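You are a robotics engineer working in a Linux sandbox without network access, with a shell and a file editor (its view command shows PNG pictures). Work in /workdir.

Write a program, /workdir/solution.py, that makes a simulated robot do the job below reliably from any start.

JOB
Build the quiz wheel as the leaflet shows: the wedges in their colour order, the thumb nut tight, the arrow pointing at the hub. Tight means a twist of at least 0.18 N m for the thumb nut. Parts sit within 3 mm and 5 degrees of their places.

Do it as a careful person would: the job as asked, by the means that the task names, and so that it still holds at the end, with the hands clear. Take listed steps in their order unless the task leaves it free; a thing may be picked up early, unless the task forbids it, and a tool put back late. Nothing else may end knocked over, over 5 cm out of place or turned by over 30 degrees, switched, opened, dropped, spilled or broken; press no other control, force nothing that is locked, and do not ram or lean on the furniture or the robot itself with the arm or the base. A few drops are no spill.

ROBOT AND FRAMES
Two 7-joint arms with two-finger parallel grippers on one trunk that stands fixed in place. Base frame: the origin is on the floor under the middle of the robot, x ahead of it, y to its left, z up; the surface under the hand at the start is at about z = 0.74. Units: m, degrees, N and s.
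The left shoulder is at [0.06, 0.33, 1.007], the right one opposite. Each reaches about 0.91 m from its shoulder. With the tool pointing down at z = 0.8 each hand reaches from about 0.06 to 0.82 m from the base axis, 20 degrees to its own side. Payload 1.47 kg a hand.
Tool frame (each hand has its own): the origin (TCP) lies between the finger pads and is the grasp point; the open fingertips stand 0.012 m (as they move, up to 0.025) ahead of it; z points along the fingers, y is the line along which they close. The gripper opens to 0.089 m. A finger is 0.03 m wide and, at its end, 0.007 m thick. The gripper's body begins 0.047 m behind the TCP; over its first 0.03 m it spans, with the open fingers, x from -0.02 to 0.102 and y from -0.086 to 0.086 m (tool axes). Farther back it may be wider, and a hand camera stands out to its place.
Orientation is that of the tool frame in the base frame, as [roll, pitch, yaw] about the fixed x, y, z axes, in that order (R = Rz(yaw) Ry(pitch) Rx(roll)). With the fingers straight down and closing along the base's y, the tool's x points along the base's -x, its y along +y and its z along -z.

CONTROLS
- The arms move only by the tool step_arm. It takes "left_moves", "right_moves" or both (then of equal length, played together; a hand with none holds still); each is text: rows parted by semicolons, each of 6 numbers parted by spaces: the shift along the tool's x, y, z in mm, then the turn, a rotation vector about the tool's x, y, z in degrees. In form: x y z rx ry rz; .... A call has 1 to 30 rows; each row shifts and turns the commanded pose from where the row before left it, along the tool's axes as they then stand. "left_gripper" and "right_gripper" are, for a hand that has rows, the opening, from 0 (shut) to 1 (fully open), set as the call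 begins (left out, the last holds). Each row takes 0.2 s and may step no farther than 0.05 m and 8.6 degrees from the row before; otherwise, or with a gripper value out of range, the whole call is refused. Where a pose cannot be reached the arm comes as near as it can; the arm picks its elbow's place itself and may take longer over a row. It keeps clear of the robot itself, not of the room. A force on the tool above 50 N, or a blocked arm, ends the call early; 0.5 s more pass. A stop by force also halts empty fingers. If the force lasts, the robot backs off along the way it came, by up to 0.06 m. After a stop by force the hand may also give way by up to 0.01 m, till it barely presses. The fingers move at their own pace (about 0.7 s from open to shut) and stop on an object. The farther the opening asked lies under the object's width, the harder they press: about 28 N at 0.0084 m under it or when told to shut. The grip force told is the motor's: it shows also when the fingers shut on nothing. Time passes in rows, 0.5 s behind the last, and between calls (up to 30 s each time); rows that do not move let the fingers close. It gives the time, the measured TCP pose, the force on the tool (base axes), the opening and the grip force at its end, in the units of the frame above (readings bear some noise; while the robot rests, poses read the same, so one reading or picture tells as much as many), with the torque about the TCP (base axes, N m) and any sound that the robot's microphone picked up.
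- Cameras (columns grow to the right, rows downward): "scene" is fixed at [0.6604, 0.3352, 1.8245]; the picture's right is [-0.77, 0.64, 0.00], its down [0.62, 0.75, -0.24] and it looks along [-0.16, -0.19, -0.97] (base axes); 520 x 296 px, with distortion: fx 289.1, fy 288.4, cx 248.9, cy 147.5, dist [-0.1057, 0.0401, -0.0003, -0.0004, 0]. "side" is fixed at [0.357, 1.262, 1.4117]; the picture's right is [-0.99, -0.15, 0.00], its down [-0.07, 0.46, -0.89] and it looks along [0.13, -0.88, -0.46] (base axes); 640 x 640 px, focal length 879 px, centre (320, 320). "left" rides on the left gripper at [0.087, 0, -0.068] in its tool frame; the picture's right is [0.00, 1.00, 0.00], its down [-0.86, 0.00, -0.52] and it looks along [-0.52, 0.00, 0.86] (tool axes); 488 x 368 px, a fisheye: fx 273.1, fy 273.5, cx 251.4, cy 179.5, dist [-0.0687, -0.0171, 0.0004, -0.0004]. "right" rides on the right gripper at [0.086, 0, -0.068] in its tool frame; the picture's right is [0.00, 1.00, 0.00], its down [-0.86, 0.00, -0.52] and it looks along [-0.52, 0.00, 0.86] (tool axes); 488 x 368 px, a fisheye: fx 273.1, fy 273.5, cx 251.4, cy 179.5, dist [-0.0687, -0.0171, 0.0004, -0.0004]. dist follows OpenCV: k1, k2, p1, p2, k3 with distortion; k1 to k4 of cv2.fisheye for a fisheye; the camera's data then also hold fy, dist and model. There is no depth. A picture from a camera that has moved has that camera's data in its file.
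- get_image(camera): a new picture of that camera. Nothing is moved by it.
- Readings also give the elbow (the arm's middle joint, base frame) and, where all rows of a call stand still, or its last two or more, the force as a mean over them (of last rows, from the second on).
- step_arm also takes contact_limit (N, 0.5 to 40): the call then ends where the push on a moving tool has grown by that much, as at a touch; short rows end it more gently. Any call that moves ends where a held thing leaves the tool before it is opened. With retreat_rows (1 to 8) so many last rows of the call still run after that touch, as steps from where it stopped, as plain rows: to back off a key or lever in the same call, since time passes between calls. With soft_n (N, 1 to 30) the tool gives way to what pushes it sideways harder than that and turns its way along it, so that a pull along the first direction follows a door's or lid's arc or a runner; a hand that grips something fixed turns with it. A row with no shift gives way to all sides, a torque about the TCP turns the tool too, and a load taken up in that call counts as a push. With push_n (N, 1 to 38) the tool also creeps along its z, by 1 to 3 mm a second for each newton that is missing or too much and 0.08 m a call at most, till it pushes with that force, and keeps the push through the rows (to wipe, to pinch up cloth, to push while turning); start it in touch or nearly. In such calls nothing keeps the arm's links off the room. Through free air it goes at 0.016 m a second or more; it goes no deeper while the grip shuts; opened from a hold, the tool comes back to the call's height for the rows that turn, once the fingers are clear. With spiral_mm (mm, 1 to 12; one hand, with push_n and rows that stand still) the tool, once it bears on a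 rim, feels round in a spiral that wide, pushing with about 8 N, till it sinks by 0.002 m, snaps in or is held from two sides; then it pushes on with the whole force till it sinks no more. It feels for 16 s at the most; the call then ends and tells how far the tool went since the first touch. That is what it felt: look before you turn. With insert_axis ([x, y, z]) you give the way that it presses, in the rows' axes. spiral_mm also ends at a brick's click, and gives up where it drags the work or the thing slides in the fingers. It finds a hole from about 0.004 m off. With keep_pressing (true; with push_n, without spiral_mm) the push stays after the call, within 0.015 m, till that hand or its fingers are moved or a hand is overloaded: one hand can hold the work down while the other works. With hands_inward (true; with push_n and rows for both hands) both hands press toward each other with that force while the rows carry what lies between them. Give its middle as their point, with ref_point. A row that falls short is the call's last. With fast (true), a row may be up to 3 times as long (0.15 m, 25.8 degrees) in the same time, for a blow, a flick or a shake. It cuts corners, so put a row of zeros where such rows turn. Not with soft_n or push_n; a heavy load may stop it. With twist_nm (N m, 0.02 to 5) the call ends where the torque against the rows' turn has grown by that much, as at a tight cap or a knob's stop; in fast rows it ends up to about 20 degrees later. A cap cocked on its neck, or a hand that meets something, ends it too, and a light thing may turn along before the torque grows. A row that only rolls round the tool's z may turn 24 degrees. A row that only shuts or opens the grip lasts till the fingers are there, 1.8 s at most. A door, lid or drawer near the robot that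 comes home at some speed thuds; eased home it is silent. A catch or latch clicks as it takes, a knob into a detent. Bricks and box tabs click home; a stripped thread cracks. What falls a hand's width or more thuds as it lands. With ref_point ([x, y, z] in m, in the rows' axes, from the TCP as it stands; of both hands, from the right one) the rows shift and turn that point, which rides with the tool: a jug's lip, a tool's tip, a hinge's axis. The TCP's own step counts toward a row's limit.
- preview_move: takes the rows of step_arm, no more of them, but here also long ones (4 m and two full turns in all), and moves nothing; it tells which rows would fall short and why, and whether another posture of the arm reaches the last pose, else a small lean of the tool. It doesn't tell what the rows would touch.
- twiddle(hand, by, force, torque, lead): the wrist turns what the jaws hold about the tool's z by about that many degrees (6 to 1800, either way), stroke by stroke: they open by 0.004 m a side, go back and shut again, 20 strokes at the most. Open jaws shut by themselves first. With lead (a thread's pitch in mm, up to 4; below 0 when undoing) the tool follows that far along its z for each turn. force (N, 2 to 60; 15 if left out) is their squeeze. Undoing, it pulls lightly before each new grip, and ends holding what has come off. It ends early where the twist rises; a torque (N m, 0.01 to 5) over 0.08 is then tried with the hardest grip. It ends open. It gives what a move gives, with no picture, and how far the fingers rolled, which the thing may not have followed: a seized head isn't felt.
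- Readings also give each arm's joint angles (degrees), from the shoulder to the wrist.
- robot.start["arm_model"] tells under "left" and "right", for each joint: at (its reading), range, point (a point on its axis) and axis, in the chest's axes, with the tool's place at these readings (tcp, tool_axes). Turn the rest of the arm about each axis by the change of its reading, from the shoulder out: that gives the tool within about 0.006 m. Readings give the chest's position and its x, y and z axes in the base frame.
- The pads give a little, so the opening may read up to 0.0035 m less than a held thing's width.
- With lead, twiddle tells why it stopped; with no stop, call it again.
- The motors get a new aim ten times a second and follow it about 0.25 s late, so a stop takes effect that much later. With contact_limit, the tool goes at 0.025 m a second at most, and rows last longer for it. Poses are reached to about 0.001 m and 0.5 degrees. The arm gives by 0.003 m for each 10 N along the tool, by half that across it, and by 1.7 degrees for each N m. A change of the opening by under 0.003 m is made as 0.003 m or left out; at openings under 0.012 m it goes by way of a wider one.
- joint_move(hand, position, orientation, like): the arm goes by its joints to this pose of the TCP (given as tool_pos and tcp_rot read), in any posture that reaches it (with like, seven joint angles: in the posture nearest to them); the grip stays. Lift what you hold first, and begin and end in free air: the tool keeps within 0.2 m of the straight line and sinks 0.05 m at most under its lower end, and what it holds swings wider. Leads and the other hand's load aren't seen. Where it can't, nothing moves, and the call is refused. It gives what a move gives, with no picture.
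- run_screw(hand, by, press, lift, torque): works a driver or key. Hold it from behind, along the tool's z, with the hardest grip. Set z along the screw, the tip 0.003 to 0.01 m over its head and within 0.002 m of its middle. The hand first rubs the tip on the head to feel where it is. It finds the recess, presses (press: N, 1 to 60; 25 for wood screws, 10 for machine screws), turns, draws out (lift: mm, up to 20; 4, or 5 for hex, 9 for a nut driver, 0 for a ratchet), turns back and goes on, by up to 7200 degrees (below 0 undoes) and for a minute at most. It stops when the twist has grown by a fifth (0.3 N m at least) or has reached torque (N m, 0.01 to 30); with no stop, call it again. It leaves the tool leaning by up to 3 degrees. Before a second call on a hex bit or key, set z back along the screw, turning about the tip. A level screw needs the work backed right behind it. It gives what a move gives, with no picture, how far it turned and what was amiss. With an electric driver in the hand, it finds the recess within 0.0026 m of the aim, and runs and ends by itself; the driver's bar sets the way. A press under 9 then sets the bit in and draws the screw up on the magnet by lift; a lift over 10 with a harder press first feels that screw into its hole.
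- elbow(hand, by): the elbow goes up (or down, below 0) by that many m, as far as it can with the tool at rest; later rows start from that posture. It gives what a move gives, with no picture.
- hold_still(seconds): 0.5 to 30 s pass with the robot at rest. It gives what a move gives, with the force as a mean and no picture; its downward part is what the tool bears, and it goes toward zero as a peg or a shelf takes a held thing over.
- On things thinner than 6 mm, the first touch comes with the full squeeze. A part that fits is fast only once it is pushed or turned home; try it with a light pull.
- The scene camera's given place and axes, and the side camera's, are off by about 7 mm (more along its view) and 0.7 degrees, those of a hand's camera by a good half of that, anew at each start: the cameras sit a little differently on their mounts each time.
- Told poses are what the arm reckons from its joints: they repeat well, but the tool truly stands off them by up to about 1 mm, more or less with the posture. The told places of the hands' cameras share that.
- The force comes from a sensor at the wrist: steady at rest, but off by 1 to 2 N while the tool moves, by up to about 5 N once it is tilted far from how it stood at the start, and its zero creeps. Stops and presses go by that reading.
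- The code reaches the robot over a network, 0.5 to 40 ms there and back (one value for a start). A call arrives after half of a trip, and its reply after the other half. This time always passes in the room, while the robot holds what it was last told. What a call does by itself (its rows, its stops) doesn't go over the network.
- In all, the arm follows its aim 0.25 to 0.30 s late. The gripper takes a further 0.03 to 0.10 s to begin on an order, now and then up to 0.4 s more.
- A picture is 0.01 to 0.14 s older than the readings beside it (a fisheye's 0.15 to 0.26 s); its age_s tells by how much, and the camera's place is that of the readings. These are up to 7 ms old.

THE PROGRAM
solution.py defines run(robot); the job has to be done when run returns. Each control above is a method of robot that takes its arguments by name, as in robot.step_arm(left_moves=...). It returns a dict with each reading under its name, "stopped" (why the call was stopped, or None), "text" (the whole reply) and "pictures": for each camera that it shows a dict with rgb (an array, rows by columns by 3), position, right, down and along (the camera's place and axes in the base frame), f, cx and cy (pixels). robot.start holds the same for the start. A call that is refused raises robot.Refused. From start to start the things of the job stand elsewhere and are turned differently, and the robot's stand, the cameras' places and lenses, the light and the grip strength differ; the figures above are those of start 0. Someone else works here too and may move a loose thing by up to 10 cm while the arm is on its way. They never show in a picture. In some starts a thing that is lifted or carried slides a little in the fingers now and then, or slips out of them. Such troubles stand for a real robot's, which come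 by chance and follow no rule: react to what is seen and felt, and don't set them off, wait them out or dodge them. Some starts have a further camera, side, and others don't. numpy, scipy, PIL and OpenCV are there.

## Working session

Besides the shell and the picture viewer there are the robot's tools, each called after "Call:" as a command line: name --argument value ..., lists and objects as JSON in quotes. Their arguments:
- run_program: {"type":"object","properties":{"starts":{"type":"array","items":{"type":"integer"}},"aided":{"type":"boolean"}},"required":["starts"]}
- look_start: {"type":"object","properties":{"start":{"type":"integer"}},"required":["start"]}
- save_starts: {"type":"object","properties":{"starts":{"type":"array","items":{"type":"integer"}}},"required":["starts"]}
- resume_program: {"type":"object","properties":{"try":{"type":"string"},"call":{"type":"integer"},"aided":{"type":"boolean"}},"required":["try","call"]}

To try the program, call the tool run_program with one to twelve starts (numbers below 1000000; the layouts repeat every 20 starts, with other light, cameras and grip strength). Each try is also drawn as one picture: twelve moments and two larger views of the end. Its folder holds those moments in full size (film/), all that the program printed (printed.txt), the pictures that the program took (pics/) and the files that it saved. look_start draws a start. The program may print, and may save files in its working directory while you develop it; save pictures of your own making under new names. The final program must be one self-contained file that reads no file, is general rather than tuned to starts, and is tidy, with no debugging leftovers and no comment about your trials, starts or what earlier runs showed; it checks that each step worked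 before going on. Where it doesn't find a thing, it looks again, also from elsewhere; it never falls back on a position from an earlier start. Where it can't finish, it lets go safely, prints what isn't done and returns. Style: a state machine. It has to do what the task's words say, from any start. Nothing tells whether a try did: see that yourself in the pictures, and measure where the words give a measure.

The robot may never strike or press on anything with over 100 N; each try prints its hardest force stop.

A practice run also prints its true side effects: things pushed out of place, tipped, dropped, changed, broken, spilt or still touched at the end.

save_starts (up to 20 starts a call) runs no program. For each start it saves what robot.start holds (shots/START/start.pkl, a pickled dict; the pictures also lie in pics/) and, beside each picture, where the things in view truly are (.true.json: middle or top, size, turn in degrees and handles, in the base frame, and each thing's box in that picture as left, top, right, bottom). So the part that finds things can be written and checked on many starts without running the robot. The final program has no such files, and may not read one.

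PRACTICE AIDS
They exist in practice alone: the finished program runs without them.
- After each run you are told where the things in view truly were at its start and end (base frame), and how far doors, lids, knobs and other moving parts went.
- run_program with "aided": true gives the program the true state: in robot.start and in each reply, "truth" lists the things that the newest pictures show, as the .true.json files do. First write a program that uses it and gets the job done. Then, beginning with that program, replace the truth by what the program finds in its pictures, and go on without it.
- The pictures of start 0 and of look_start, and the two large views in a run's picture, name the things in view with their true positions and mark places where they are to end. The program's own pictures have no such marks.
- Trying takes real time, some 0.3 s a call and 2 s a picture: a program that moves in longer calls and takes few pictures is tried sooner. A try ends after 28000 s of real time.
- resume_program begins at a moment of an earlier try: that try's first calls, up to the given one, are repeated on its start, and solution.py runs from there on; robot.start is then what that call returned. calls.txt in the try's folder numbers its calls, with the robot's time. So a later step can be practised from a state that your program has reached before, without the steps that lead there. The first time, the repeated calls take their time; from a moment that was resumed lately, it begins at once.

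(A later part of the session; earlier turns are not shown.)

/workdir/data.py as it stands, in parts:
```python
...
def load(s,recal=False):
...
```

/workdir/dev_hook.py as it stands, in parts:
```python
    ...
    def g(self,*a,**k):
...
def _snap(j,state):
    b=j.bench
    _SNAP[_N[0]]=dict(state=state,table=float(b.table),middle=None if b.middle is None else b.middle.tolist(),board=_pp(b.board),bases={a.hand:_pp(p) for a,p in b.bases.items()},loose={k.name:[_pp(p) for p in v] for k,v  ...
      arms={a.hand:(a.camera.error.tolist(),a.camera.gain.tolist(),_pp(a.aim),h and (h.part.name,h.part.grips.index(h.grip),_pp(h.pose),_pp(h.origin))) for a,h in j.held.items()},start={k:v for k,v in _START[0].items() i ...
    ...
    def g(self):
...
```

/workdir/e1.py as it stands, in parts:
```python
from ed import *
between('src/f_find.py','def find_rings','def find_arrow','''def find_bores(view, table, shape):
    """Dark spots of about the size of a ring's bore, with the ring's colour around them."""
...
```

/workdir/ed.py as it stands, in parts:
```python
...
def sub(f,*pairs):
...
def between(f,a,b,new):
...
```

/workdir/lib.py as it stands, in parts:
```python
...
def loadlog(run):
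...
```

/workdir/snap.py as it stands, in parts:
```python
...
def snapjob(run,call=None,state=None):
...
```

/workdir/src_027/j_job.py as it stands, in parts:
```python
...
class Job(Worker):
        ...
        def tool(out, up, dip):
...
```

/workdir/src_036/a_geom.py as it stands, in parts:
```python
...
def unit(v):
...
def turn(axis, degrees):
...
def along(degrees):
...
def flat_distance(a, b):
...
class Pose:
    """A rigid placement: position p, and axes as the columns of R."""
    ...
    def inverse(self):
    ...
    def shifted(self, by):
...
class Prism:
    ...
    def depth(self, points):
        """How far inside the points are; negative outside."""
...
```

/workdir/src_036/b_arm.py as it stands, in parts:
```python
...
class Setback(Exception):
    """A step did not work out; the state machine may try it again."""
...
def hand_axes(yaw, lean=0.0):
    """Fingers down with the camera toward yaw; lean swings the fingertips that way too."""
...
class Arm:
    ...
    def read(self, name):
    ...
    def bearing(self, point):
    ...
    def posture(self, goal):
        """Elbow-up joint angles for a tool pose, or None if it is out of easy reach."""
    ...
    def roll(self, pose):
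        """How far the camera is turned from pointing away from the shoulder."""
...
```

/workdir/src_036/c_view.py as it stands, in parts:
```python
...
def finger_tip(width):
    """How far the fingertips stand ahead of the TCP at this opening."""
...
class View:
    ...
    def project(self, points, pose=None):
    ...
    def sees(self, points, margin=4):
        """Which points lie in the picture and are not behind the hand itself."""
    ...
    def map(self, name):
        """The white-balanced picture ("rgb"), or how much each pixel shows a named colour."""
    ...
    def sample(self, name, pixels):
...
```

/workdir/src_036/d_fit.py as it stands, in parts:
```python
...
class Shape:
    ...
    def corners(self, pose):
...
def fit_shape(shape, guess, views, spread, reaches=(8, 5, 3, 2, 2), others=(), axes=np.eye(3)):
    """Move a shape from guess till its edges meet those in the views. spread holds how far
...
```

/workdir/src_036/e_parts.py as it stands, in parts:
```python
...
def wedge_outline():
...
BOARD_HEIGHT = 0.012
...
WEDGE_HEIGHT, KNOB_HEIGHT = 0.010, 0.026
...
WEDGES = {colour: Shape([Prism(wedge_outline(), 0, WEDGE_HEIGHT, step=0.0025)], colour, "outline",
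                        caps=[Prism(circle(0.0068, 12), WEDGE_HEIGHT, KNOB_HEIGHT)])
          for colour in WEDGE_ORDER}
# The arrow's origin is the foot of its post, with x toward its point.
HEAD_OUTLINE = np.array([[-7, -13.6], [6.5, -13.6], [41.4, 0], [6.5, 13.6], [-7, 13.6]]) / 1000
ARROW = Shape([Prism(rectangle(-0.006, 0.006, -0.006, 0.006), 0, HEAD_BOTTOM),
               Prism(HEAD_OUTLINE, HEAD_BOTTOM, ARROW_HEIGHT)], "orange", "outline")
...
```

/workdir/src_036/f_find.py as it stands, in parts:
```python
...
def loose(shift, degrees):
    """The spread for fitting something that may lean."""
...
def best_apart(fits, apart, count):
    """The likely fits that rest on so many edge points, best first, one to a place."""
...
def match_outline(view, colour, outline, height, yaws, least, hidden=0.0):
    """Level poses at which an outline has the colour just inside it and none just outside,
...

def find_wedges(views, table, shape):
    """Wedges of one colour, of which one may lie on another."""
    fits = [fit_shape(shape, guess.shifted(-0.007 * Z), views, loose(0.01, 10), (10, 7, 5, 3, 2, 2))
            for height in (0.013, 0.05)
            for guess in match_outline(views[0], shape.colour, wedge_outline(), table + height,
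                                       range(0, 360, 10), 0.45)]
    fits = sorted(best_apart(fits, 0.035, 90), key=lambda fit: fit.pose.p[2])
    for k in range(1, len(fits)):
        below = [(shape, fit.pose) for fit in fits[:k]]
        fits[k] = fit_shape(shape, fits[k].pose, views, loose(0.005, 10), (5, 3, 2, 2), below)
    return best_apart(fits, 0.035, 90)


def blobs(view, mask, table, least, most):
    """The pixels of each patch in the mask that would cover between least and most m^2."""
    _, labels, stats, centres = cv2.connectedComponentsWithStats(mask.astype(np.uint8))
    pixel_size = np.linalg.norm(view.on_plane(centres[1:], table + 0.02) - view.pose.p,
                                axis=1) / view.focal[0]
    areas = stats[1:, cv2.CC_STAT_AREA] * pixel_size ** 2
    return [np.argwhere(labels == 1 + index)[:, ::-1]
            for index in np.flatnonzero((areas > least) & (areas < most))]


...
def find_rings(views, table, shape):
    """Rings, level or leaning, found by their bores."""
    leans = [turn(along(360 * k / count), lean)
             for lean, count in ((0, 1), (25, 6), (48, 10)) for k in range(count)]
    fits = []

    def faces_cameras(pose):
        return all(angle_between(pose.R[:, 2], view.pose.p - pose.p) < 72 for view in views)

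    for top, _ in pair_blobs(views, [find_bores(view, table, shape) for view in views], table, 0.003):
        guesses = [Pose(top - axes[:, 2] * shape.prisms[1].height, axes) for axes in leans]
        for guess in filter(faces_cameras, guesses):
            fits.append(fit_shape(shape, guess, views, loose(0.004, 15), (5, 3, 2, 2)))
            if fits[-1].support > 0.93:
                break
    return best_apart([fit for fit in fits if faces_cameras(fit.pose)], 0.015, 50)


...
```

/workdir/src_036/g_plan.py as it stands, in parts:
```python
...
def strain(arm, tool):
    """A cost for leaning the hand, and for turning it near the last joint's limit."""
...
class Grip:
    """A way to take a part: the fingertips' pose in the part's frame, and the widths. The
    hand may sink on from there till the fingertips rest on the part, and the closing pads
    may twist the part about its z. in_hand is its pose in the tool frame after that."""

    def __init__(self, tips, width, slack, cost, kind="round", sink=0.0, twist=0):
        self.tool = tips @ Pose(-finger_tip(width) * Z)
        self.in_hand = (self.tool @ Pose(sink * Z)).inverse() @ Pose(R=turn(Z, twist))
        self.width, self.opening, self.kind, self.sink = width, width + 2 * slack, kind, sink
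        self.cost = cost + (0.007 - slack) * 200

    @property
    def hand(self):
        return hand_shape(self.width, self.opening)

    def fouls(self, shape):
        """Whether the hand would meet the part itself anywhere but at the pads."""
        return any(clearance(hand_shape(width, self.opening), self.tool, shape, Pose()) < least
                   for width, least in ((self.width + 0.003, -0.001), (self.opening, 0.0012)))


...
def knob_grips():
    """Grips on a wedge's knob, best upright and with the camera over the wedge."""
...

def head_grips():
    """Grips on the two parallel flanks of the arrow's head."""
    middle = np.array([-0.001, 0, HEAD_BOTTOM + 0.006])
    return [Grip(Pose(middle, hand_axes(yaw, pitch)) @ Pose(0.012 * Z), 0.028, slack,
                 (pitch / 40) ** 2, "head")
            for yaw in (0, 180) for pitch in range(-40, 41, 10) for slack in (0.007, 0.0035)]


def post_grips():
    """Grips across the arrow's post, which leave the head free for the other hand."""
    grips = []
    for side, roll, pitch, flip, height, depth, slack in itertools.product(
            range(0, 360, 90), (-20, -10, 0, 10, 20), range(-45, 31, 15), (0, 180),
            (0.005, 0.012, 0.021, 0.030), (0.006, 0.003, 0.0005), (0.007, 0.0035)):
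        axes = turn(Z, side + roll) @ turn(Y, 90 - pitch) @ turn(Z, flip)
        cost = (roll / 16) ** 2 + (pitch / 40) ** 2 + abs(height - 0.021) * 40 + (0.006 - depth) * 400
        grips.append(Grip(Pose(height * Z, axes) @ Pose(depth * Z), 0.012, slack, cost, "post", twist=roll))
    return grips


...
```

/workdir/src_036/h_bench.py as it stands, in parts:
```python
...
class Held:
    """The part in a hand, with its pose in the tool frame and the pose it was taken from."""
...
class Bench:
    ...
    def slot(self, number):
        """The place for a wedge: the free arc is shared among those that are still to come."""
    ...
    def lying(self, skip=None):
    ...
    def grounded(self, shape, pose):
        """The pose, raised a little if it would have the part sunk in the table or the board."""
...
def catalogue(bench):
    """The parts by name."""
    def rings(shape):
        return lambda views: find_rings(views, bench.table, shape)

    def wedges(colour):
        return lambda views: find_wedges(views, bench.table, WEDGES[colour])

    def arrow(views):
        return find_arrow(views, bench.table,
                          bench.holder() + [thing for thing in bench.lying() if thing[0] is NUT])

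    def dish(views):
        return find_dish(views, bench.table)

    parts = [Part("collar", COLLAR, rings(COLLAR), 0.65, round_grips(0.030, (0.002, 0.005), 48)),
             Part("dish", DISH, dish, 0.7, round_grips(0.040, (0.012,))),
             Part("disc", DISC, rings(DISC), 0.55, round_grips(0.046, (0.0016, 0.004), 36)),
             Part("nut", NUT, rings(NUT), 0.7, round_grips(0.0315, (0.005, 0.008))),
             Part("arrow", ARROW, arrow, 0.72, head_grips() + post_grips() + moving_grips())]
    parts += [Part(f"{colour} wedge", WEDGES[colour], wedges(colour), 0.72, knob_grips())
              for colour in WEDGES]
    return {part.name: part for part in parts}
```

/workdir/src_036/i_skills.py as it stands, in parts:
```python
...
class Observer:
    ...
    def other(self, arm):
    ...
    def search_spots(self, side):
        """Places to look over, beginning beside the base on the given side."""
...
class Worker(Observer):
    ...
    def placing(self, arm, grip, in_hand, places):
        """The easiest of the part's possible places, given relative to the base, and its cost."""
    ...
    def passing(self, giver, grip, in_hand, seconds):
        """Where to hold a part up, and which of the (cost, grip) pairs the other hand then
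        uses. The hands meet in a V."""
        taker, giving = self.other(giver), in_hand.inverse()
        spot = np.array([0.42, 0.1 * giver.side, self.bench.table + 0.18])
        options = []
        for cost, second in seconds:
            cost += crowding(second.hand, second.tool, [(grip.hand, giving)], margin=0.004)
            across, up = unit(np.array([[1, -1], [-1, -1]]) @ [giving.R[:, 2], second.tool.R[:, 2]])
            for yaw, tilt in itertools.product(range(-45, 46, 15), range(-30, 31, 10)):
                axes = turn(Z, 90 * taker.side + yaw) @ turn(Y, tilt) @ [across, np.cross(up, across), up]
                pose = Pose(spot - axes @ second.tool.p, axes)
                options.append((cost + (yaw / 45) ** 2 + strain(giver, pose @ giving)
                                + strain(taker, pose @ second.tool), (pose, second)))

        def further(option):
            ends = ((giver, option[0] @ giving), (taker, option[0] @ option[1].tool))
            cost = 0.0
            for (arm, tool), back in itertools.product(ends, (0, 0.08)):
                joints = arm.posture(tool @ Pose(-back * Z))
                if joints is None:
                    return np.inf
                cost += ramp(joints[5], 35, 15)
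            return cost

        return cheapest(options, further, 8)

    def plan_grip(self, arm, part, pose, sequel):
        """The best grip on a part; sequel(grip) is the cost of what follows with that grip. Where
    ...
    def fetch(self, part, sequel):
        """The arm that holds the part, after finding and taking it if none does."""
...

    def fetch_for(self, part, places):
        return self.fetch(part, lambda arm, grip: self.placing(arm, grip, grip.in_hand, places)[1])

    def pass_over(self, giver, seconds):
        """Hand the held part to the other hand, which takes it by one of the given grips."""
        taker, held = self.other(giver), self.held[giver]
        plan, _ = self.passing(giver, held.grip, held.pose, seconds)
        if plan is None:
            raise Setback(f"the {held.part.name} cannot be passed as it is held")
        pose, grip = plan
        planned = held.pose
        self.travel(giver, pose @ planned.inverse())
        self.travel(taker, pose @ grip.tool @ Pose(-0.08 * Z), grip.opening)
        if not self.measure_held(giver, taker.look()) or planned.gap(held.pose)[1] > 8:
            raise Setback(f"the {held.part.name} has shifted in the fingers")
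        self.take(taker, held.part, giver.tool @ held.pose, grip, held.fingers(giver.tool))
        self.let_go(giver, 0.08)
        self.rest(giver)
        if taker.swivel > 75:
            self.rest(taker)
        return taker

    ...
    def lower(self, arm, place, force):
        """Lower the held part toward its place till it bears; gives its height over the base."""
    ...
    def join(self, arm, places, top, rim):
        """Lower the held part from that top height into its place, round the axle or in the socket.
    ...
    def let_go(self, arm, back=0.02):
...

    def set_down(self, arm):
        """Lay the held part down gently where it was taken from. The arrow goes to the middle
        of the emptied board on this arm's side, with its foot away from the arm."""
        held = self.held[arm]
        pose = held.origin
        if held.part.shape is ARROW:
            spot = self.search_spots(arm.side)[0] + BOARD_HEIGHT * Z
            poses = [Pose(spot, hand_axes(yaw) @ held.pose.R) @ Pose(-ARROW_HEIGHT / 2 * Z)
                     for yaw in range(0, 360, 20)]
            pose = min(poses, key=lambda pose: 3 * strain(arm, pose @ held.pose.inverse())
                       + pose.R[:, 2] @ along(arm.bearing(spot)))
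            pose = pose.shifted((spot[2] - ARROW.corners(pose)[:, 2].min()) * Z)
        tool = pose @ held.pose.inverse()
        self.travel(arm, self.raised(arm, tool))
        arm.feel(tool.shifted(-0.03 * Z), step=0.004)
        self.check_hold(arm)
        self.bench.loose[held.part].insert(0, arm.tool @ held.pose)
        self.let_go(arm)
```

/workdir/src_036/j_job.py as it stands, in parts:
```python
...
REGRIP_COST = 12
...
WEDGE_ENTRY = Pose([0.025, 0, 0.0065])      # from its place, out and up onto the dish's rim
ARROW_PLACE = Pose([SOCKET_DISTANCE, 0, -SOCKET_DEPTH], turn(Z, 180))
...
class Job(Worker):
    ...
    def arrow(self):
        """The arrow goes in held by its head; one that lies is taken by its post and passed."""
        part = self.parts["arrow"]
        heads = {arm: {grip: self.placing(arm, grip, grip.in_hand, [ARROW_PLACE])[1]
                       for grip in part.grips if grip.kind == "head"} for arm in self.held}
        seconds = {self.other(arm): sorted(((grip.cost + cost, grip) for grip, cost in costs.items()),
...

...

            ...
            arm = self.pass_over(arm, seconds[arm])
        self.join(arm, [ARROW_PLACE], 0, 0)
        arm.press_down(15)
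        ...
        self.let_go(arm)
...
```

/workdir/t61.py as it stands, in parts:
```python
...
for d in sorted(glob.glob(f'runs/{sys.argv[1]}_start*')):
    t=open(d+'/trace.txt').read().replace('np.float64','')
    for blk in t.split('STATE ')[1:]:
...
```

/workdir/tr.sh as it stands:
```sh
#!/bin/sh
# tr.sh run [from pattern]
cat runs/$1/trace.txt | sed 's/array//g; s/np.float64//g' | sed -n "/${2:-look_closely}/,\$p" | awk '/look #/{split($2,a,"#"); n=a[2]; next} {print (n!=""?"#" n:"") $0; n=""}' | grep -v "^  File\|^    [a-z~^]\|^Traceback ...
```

```bash
cd /workdir && ./tr.sh 037_start206 | sed -n '/yellow wedge slipped/,$p' | grep -v "SETBACK the\|follow_" | cut -c1-190 | head -20; grep -B8 "yellow wedge slipped" runs/037_start206/trace.txt | head -9 | cut -c1-170; cat > t62.py <<'EOF'
import pickle,sys,cv2,numpy as np
L=pickle.load(open(f'runs/{sys.argv[1]}/log.pkl','rb'))
ims=[]
for i in map(int,sys.argv[2:]):
    tag,h,r=L[i][:3]; im=np.ascontiguousarray(r['pictures'][h]['rgb'][:,40:448,::-1]); im=cv2.resize(im,None,fx=.8,fy=.8); cv2.putText(im,str(i%len(L)),(5,15),0,.5,(0,255,255),1); ims.append(im)
n=min(4,len(ims))
while len(ims)%n: ims.append(ims[0]*0)
cv2.imwrite('v/a.png',np.vstack([np.hstack(ims[i:i+n]) for i in range(0,len(ims),n)]))
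print([x for x in r.get('truth') or [] if 'wedge' in x['name'] and x.get('tilt',0)>15])
EOF
python3 t62.py 037_start206 -4 -3 -2 -1; cat data.py | head -30; grep -n "^def " lib.py snap.py
```

```text
SETBACK WEDGES the yellow wedge slipped out of the fingers
STATE WEDGES call 373 t 620.7
#65  overlook call 379 cpu 3.3 (([487., 187., 740.]), '[ 510.  -292.2  751.9] yaw 0.2 tilt 0.0', {'yellow wedge': [([439., 268., 765.])]})
#67  look_closely call 387 cpu 1.9 ('yellow wedge', '[439.2 267.8 764.5] yaw -6.7 tilt 22.5')
  plan_grip call 387 cpu 0.1 ('round', 'cost 0.0 lean 22 roll 3 open 27')
#68   fit take yellow sup 0.72 n105 moved [ 1.5 -0.2 -0.3] [ 0.1 -0.2 -0.1]
   call 392 step_arm left {'contact_limit': 4} -> row 15 (left): touch [453.6 267.  796.4] F [0.6, -0.9, 0.1] T [0.13, 0.08, -0.03] w 0.0269 t 647.9
SETBACK WEDGES the fingers missed the yellow wedge
STATE WEDGES call 399 t 656.8
#71  overlook call 405 cpu 2.9 (([487., 187., 740.]), '[ 510.  -292.2  751.9] yaw 0.2 tilt 0.0', {'yellow wedge': [([439., 267., 763.])]})
#73  look_closely call 414 cpu 1.8 ('yellow wedge', '[439.  266.4 764.3] yaw -5.6 tilt 23.0')
  plan_grip call 414 cpu 0.2 ('round', 'cost 0.0 lean 23 roll 34 open 27')
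#74   fit take yellow sup 0.74 n97 moved [-0.7  0.2 -0.4] [ 0.2 -0.8 -0.4]
   call 420 step_arm left {'contact_limit': 4} -> row 15 (left): touch [451.4 265.3 797.1] F [0.6, -0.8, 0.0] T [0.12, 0.08, -0.04] w 0.0265 t 687.8
SETBACK WEDGES the fingers missed the yellow wedge
   look #61 left
  look_closely call 360 cpu 1.7 ('yellow wedge', '[486.4 186.6 747.1] yaw -6.7 tilt 1.2')
  plan_grip call 360 cpu 0.1 ('round', 'cost 0.0 lean 1 roll 12 open 27')
   look #62 left
   fit take yellow sup 0.98 n104 moved [-0.3 -0.1 -0.6] [0.2 0.4 0. ]
   call 366 step_arm left {'contact_limit': 4} -> row 14 (left): touch [486.8 187.5 782.9] F [0.0, -0.3, 0.9] T [0.09, -0.05, 0.0] w 0.0269 t 612.7
  take call 367 cpu 0.1 ('yellow wedge', 0.0129, array([-0.4,  0. ,  0. ]))
   call 368 step_arm left {} -> row 4 (left): the held thing left the tool [486.9 187.3 874.8] F [-0.1, -0.4, 0.5] T [0.08, -0.03, 0.01] w 0.0 t 615.7
SETBACK WEDGES the yellow wedge slipped out of the fingers
[{'name': 'yellow wedge', 'centre': [0.446, 0.266, 0.759], 'size': [0.072, 0.074, 0.026], 'yaw': 85.0, 'tilt': 158, 'foot_top_z': [0.732, 0.785]}]
import os
os.environ['OPENBLAS_NUM_THREADS']='1'
exec(open('/workdir/lib.py').read())
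import time,sys
RUNS={int(r.split('start')[1]):r for r in sorted(glob.glob('/workdir/runs/00[78]_start*'))}
def load(s,recal=False):
    run=RUNS[s]; V,cams,T=loadlog(run); f=run+'/cal.pkl'
    if recal or not os.path.exists(f):
        out={}
        for h in ('right','left'):
            vs=[v for v in V if v.h==h]; balance_colours(vs[0])
            t=time.time(); b=find_base(vs[0],0.74); t1=time.time()-t
            if b is None: print(s,h,'no base in mid'); b=find_base(vs[1],0.74)
            b,sup=calibrate(cams[h],vs[:5],BASE,b)
            tr=T['quiz wheel base'][0]
            print(s,h,'sup %.2f'%sup,(b([.015,0,0])-[*tr['centre'][:2],0.762])*1000,'yaw %.2f'%wrap(b.yaw-tr['yaw']-90),cams[h].error*1000,cams[h].gain,'%.1f %.1f'%(t1,time.time()-t))
            out[h]=(cams[h].error,cams[h].gain,b.p,b.R)
        pickle.dump(out,open(f,'wb'))
    out=pickle.load(open(f,'rb'))
    for h in out: cams[h].error,cams[h].gain=out[h][:2]
    return V,T,Pose(*out['right'][2:])
def tagged(V,tag,h=None): return [v for v in V if v.tag==tag and h in (None,v.h)]
lib.py:4:def rpose(r,h): return Pose(r[h+'_tool_pos'],Rotation.from_euler('xyz',r[h+'_tcp_rot'],degrees=True).as_matrix())
lib.py:5:def white(v):
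lib.py:8:def loadlog(run):
lib.py:16:def draw(v,things,z=2,box=None,reach=3,others=()):
lib.py:30:def sheet(ims,n,name='v/a.png'):
lib.py:34:def fitdims(make,d0,poses,views,spread,dsp,reaches=(8,5,3,3,2,2,2),bias=0.05):
snap.py:2:def snapjob(run,call=None,state=None):
```

View /workdir/v/a.png

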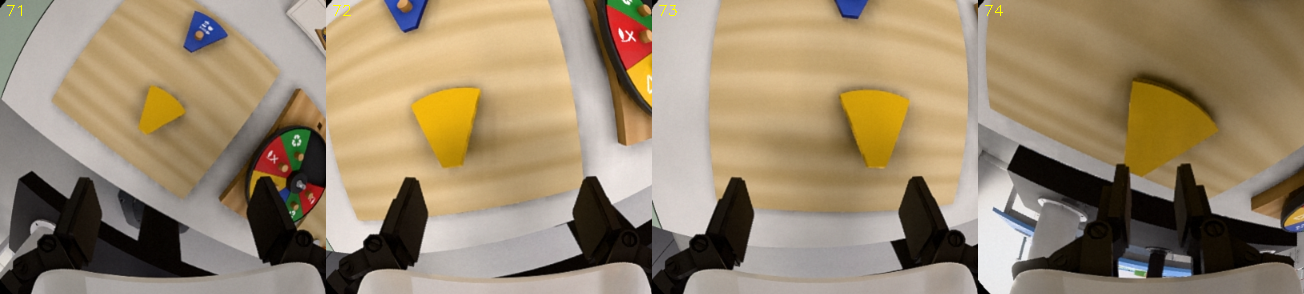

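```bash
cd /workdir && sed -n 1,15p lib.py && cat snap.py && cat > t63.py <<'EOF'
import os
os.environ['OPENBLAS_NUM_THREADS']='1'
exec(open('/workdir/lib.py').read())
import sys
grid=np.mgrid[-0.026:0.045:0.002,-0.036:0.036:0.002,0.01:0.011].reshape(3,-1).T
def marks(shape,pose,view):
    face=grid[shape.prisms[0].depth(grid-0.005*Z)>0.0035]
    w=pose(face); w=w[view.sees(w)]
    c=view.sample('rgb',view.project(w)); m=np.median(c,0)
    d=np.linalg.norm(c-m,axis=1)/np.linalg.norm(m)
    return np.percentile(d,[85,90,95])
out=[]
for run in sorted(sum([glob.glob(f'runs/{a}_start*') for a in sys.argv[1:]],[])):
    V,cams,T=loadlog(run); F=pickle.load(open(run+'/fits.pkl','rb'))
    for who,name,idx,gp,gR,p,R,e in F:
        if who=='take' and name in WEDGES:
            pose=Pose(gp,gR); i=idx[0]
            out.append((run[5:],name,i,np.mean([marks(WEDGES[name],pose,V[k]) for k in(i-2,i-1)],0)))
for col in WEDGES:
    a=np.array([o[3] for o in out if o[1]==col and not(o[0].startswith('037') and o[2]>66)]); print(col,len(a),a.min(0).round(2),np.percentile(a,5,axis=0).round(2),np.median(a,0).round(2))
for o in sorted(out,key=lambda o:o[3][1])[:8]: print(o[:3],o[3].round(2))
EOF
python3 t63.py 024 027 035 037
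```

```text
import pickle, json, glob, os
for f in sorted(glob.glob('/workdir/src/[a-h]_*.py')): exec(compile(open(f).read(),f,'exec'))
np.set_printoptions(precision=2,suppress=True,linewidth=170)
def rpose(r,h): return Pose(r[h+'_tool_pos'],Rotation.from_euler('xyz',r[h+'_tcp_rot'],degrees=True).as_matrix())
def white(v):
    im=v.raw; mx=im.max(2); mn=im.min(2); m=(mx>90)&(mx<250)&(mn>0.75*mx)
    return 1/np.median(im[m]/im[m].mean(1,keepdims=True),0)
def loadlog(run):
    L=pickle.load(open(run+'/log.pkl','rb')); cams={'left':Camera(),'right':Camera()}; V=[]; T={}
    for tag,h,r,rr,*more in L:
        v=View(r['pictures'][h],cams[h],rpose(rr,h),rr[h+'_grip_width']); v.tag=tag; v.h=h; v.more=more; v.truth=r.get("truth",[])
        if not hasattr(cams[h],'set'): cams[h].gain=white(v); cams[h].set=1
        V.append(v)
        for t in r.get('truth',[]): T.setdefault(t['name'],{})[tuple(t['centre'])]=t
    return V,cams,{k:list(v.values()) for k,v in T.items()}
exec(open('/workdir/off.py').read())
def snapjob(run,call=None,state=None):
    S=pickle.load(open(f'/workdir/runs/{run}/snap.pkl','rb'))
    if call is None: call=max(k for k in S if state in (None,S[k]['state']))
    s=S[call]; n=int(run.split('start')[1].split('_')[0])
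    class R: start=pickle.load(open(f'/workdir/shots/{n%20}/start.pkl','rb'))
    for k,v in s['start'].items(): R.start[k]=v
    j=Job(R); b=j.bench; P=lambda q:q and Pose(*q)
    b.table=s['table']; b.middle=np.array(s['middle']); b.board=P(s['board']); b.bases={getattr(j,h):P(p) for h,p in s['bases'].items()}
    b.loose={j.parts[k]:[P(p) for p in v] for k,v in s['loose'].items()}; b.built={j.parts[k]:P(p) for k,p in s['built'] if k in('collar','dish','disc','nut','arrow')}; b.wheel={(k if isinstance(k,int) else i-2):P(p) for i,(k,p) in enumerate(s['built']) if k not in('collar','dish','disc','nut','arrow')}
    for h,(e,g,aim,held) in s['arms'].items():
        a=getattr(j,h); a.camera.error=np.array(e); a.camera.gain=np.array(g); a.aim=P(aim)
        if held:
            p=j.parts[held[0]]; j.held[a]=Held(p,p.grips[held[1]],P(held[3])); j.held[a].pose=P(held[2])
    return j
green 78 [0.49 0.56 1.06] [0.55 0.68 1.3 ] [0.67 0.91 1.66]
red 86 [0.27 0.42 0.55] [0.32 0.48 0.67] [0.39 0.59 0.84]
yellow 78 [0.23 0.3  0.49] [0.26 0.34 0.51] [0.31 0.4  0.59]
blue 79 [0.41 0.61 0.68] [0.47 0.68 0.77] [0.59 0.8  0.91]
('037_start206', 'yellow', 68) [0.14 0.17 0.19]
('037_start206', 'yellow', 74) [0.14 0.17 0.19]
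('035_start193', 'yellow', 40) [0.23 0.3  0.49]
('035_start180', 'yellow', 62) [0.28 0.33 0.57]
('027_start176', 'yellow', 66) [0.26 0.33 0.54]
('027_start161', 'yellow', 72) [0.25 0.34 0.5 ]
('035_start190', 'yellow', 72) [0.26 0.34 0.51]
('024_start153', 'yellow', 44) [0.27 0.35 0.49]
```

```bash
cd /workdir && sed -i 's/    d=np.linalg.norm(c-m,axis=1)\/np.linalg.norm(m)/    d=np.linalg.norm(unit(c)-unit(m),axis=1)/' t63.py && python3 t63.py 024 027 035 037 | head -8; sed -n 350,358p runs/036_start206/calls.txt | tr '\n' ';'; grep STATE runs/037_start206/trace.txt | tr '\n' ';'; python3 - <<'EOF'
import re
s=open('/workdir/dev_hook.py').read()
s=s.replace("_SNAP[_N[0]]=dict(state=state,","_SNAP[_N[0]]=dict(fallen={k.name:v.tolist() for k,v in b.fallen.items()},state=state,")
s=s.replace("    b.table=s['table']; b.middle","    b.fallen={j.parts[k]:np.array(v) for k,v in s.get('fallen',{}).items()}\n    b.table=s['table']; b.middle")
open('/workdir/dev_hook.py','w').write(s)
import pickle,numpy as np,copy
S=pickle.load(open('/workdir/runs/037_start206/snap.pkl','rb'))
print({k:[b[0] for b in v['built']] for k,v in S.items() if v['state']=='WEDGES'})
EOF
```

```text
green 78 [0.22 0.26 0.34] [0.29 0.33 0.42] [0.36 0.4  0.49]
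red 86 [0.2  0.3  0.34] [0.22 0.33 0.38] [0.3  0.42 0.47]
yellow 78 [0.13 0.18 0.32] [0.15 0.22 0.35] [0.18 0.26 0.41]
blue 79 [0.21 0.31 0.54] [0.26 0.35 0.63] [0.32 0.44 0.73]
('037_start206', 'yellow', 74) [0.01 0.01 0.08]
('037_start206', 'yellow', 68) [0.01 0.01 0.09]
('024_start153', 'yellow', 75) [0.15 0.18 0.34]
('035_start185', 'yellow', 74) [0.14 0.2  0.39]
350 569.0 s step_arm;351 570.4 s step_arm;352 573.9 s step_arm;353 574.8 s step_arm;354 575.8 s step_arm;355 578.3 s step_arm;356 579.3 s hold_still;357 579.3 s get_image;358 583.1 s step_arm;STATE SURVEY call 0 t 0.0;STATE COLLAR call 55 t 101.4;STATE DISH call 92 t 176.4;STATE WEDGES call 125 t 222.6;STATE WEDGES call 165 t 286.4;STATE WEDGES call 204 t 355.6;STATE WEDGES call 242 t 417.8;STATE WEDGES call 279 t 478.5;STATE WEDGES call 314 t 535.4;STATE WEDGES call 351 t 592.9;STATE WEDGES call 373 t 620.7;STATE WEDGES call 399 t 656.8;{125: ['collar', 'dish'], 165: ['collar', 'dish', 0], 204: ['collar', 'dish', 0, 1], 242: ['collar', 'dish', 0, 1, 2], 279: ['collar', 'dish', 0, 1, 2, 3], 314: ['collar', 'dish', 0, 1, 2, 3, 4], 351: ['collar', 'dish', 0, 1, 2, 3, 4, 5], 373: ['collar', 'dish', 0, 1, 2, 3, 4, 5], 399: ['collar', 'dish', 0, 1, 2, 3, 4, 5]}
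```

```bash
cd /workdir && python3 - <<'EOF'
from ed import sub, between
# finder
between('src/f_find.py','def find_wedges(','def blobs(','''def leanings(*spreads):
    """Rotations that lean a thing by so many degrees, in so many directions each."""
    return [turn(along(360 * k / count), lean) for lean, count in spreads for k in range(count)]


def shows_face(views, shape, pose):
    """Whether a wedge's upper side bears the knob and the sign; its back is plain."""
    grid = np.mgrid[-0.026:0.045:0.002, -0.036:0.036:0.002, 0.005:0.006].reshape(3, -1).T
    side = pose(grid[shape.prisms[0].depth(grid) > 0.0035] + 0.005 * Z)
    colours = unit(np.vstack([view.sample("rgb", view.project(side[view.sees(side)])) for view in views]))
    return not len(colours) or np.mean(np.linalg.norm(colours - np.median(colours, 0), axis=1) > 0.12) > 0.06


def find_wedges(views, table, shape):
    """Wedges of one colour, level or leaning, either side up. One may lie on another."""
    fits = []
    for height in (0.013, 0.05):
        for guess in match_outline(views[0], shape.colour, wedge_outline(), table + height,
                                   range(0, 360, 10), 0.4):
            for axes in leanings((0, 1), (35, 6)):
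                if any(fit.support > 0.85 and flat_distance(fit.pose.p, guess.p) < 0.02 for fit in fits):
                    break
                fits.append(fit_shape(shape, Pose(guess.p - 0.007 * Z, axes @ guess.R), views,
                                      loose(0.01, 10), (10, 7, 5, 3, 2, 2)))
    fits = sorted(best_apart(fits, 0.035, 90), key=lambda fit: fit.pose.p[2])
    for k, fit in enumerate(fits):
        pose = fit.pose if shows_face(views, shape, fit.pose) else fit.pose @ WEDGE_OVER
        below = [(shape, lower.pose) for lower in fits[:k]]
        fits[k] = fit_shape(shape, pose, views, loose(0.005, 10), (5, 3, 2, 2), below)
    return best_apart(fits, 0.035, 90)


''')
sub('src/f_find.py','''    leans = [turn(along(360 * k / count), lean)
             for lean, count in ((0, 1), (25, 6), (48, 10)) for k in range(count)]
    fits = []
''','''    leans, fits = leanings((0, 1), (25, 6), (48, 10)), []
''')
sub('src/e_parts.py','''# The arrow's origin is the foot''','''WEDGE_OVER = Pose(WEDGE_HEIGHT * Z, turn(X, 180))       # turned over within its own outline
# The arrow's origin is the foot''')
# grips
sub('src/g_plan.py','''    may twist the part about its z. in_hand is its pose in the tool frame after that."""

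    def __init__(self, tips, width, slack, cost, kind="round", sink=0.0, twist=0):''','''    may twist the part about its z. in_hand is its pose in the tool frame after that. Its kind
    tells what it is good for: "placing" the part, "passing" it to the other hand or "moving" it."""

    def __init__(self, tips, width, slack, cost, kind="placing", sink=0.0, twist=0):''',
'''0.028, slack,
                 (pitch / 40) ** 2, "head")''','''0.028, slack, (pitch / 40) ** 2)''',
'''0.012, slack, cost, "post", twist=roll))''','''0.012, slack, cost, "passing", twist=roll))''',
'''def head_grips():''','''def end_grips():
    """Grips on the nose and the rim of a wedge that lies on its knob, which leave that free."""
    nose, rim = wedge_outline()[:, 0].min(), wedge_outline()[:, 0].max()
    return [Grip(Pose([(nose + rim) / 2, 0, depth], turn(X, pitch) @ turn(Z, flip)) @ Pose(aside * X),
                 rim - nose, slack, (pitch / 20) ** 2 + (0.008 - depth) * 500 + abs(aside) * 200, "passing")
            for pitch, flip, depth, aside, slack in itertools.product(
                (-55, -40, -25, -10, 10, 25, 40, 55), (-90, 90), (0.008, 0.006, 0.0045, 0.003),
                (0, -0.006, 0.006), (0.007, 0.0035))]


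def head_grips():''')
sub('src/h_bench.py','0.72, knob_grips())','0.72, knob_grips() + end_grips())')
# skills
sub('src/i_skills.py','''        spot = np.array([0.42, 0.1 * giver.side, self.bench.table + 0.18])
        options = []
        for cost, second in seconds:
''','''        options = []
        for cost, second in seconds:
            facing = max(0, -giving.R[:, 2] @ second.tool.R[:, 2])      # level hands need more height
            spot = np.array([0.42, 0.1 * giver.side, self.bench.table + 0.18 + 0.05 * facing])
''')
between('src/i_skills.py','    def fetch_for(','    def pass_over(','''    def fetch_for(self, part, places, regrip_cost=np.inf):
        """The arm that holds the part by a grip for one of the places. A part that cannot be
        taken so is passed to the other hand, or, where that costs more, moved for a new grip."""
        @functools.lru_cache(maxsize=None)
        def placing_cost(arm, grip):
            return self.placing(arm, grip, grip.in_hand, places)[1] if grip.kind == "placing" else np.inf

        def seconds(giver):
            return sorted(((grip.cost + placing_cost(self.other(giver), grip), grip) for grip in part.grips),
                          key=lambda pair: pair[0])[:4]

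        def sequel(arm, grip, in_hand=None):
            if grip.kind == "passing":
                return min(self.passing(arm, grip, in_hand or grip.in_hand, seconds(arm))[1], regrip_cost)
            return min(placing_cost(arm, grip), regrip_cost)

        arm = self.fetch(part, sequel)
        held = self.held[arm]
        if sequel(arm, held.grip, held.pose) == regrip_cost:
            self.set_down(arm)
            raise Setback(f"the {part.name} had to be moved before it can be gripped well")
        return self.pass_over(arm, seconds(arm)) if held.grip.kind == "passing" else arm

''')
sub('src/i_skills.py','''        self.let_go(giver, 0.08)
''','''        self.held[taker].origin = None
        self.let_go(giver, 0.08)
''')
between('src/i_skills.py','    def set_down(','        tool = pose @ held.pose.inverse()','''    def free_spot(self, arm):
        """A spot near the middle of the board on this arm's side, away from the parts on it."""
        middle = self.search_spots(arm.side)[0] + BOARD_HEIGHT * Z
        spots = [middle + [x, y, 0] for x, y in itertools.product((0, 0.05, 0.1, -0.05), (0, 0.05, 0.1, -0.05))]
        return max(spots, key=lambda spot: min(
            [0.11] + [flat_distance(spot, pose.p) for _, pose in self.bench.lying()]))

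    def set_down(self, arm):
        """Lay the held part down gently where it was taken from. One that was passed goes to a
        free spot, and so does the arrow, with its foot away from the arm."""
        held = self.held[arm]
        pose, shape = held.origin, held.part.shape
        if pose is None or shape is ARROW:
            spot, middle = self.free_spot(arm), (shape.cloud.min(0) + shape.cloud.max(0)) / 2 * Z
            poses = [Pose(spot, hand_axes(yaw) @ held.pose.R) @ Pose(-middle) for yaw in range(0, 360, 20)]
            pose = min(poses, key=lambda pose: 3 * strain(arm, pose @ held.pose.inverse())
                       + pose.R[:, 2] @ along(arm.bearing(spot)))
            pose = pose.shifted((spot[2] - shape.corners(pose)[:, 2].min()) * Z)
''')
between('src/j_job.py','        heads = {arm:','        self.join(arm, [ARROW_PLACE]','''        arm = self.fetch_for(part, [ARROW_PLACE], REGRIP_COST)
''')
EOF
cat > t64.py <<'EOF'
exec(open('/workdir/snap.py').read())
import time
V,cams,T=loadlog('runs/037_start206')
j=snapjob('037_start206',399)
for v in V: v.camera=getattr(j,v.h).camera; v.maps={}
part=j.parts['yellow wedge']
for i in (64,66,70,72):
    t=time.time(); F=part.find(V[i:i+2]); print(i,'%.1fs'%(time.time()-t),[(round(f.support,2),f.count,(f.pose.p*1000).round(1),round(f.pose.yaw),round(f.pose.tilt)) for f in F])
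pose=j.bench.grounded(part.shape,F[0].pose); print(pose.p, part.shape.corners(pose)[:,2].min())
j.bench.loose[part]=[pose]
def fake(part,sequel):
    t=time.time(); g=j.plan_grip(j.left,part,pose,functools.partial(sequel,j.left)); tool=pose@g.tool
    print('grip',g.kind,g.cost,'lean',180-tool.tilt,'roll',j.left.roll(tool),g.opening,g.tool(finger_tip(g.width)*Z)*1000,'pitch',g.tool.tilt,time.time()-t)
    j.held[j.left]=Held(part,g,pose); return j.left
def fakepass(giver,seconds):
    h=j.held[giver]; (p,g),c=j.passing(giver,h.grip,h.pose,seconds); print('pass cost',c,[round(s[0],2) for s in seconds])
    for a,t in((giver,p@h.pose.inverse()),(j.other(giver),p@g.tool)): print(a.hand,t.p,'z',t.R[:,2],'x',t.R[:,0],'lean',180-t.tilt,a.posture(t).round())
j.fetch=fake; j.pass_over=fakepass
j.fetch_for(part,[j.bench.slot(6)@WEDGE_ENTRY])
EOF
./build.sh && python3 t64.py | sed 's/np.float64//g; s/array//g'
```

```text
1989 solution.py
64 4.8s [((0.99), 204, ([443.3, 267.6, 774.1]), -7, 158), ((0.91), 204, ([458.1,  36.8, 783.3]), 130, 10)]
66 4.1s [((0.91), 210, ([443.1, 267.6, 773.8]), -7, 157), ((0.83), 105, ([456.7,  21.8, 767.4]), 130, 4)]
70 4.6s [((0.95), 210, ([442.3, 267.1, 772. ]), -6, 159), ((0.91), 154, ([457.2,  36.1, 781.4]), 130, 10)]
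72 4.1s [((0.92), 210, ([443. , 266.3, 773.6]), -6, 157), ((0.82), 101, ([456.8,  20.8, 766.7]), 129, 4)]
[0.44 0.27 0.77] 0.7463239165237405
grip passing 0.25 lean 24.693305090714944 roll -87.53724041254665 0.088 [8.5 0.  8. ] pitch 10.0 5.960086107254028
pass cost 16.20196392276057 [(0.05), (0.05), (0.08), (0.09)]
left [0.43 0.15 0.97] z [ 0.   -1.   -0.09] x [ 0.   -0.09  1.  ] lean 85.0 [  10.    5.  -20.  141.   80.   93. -147.]
right [0.42 0.1  0.97] z [-0.    1.   -0.09] x [0.98 0.02 0.17] lean 84.99999999999999 [ 38.  11.  -7. 133. 113.  69. -67.]
```

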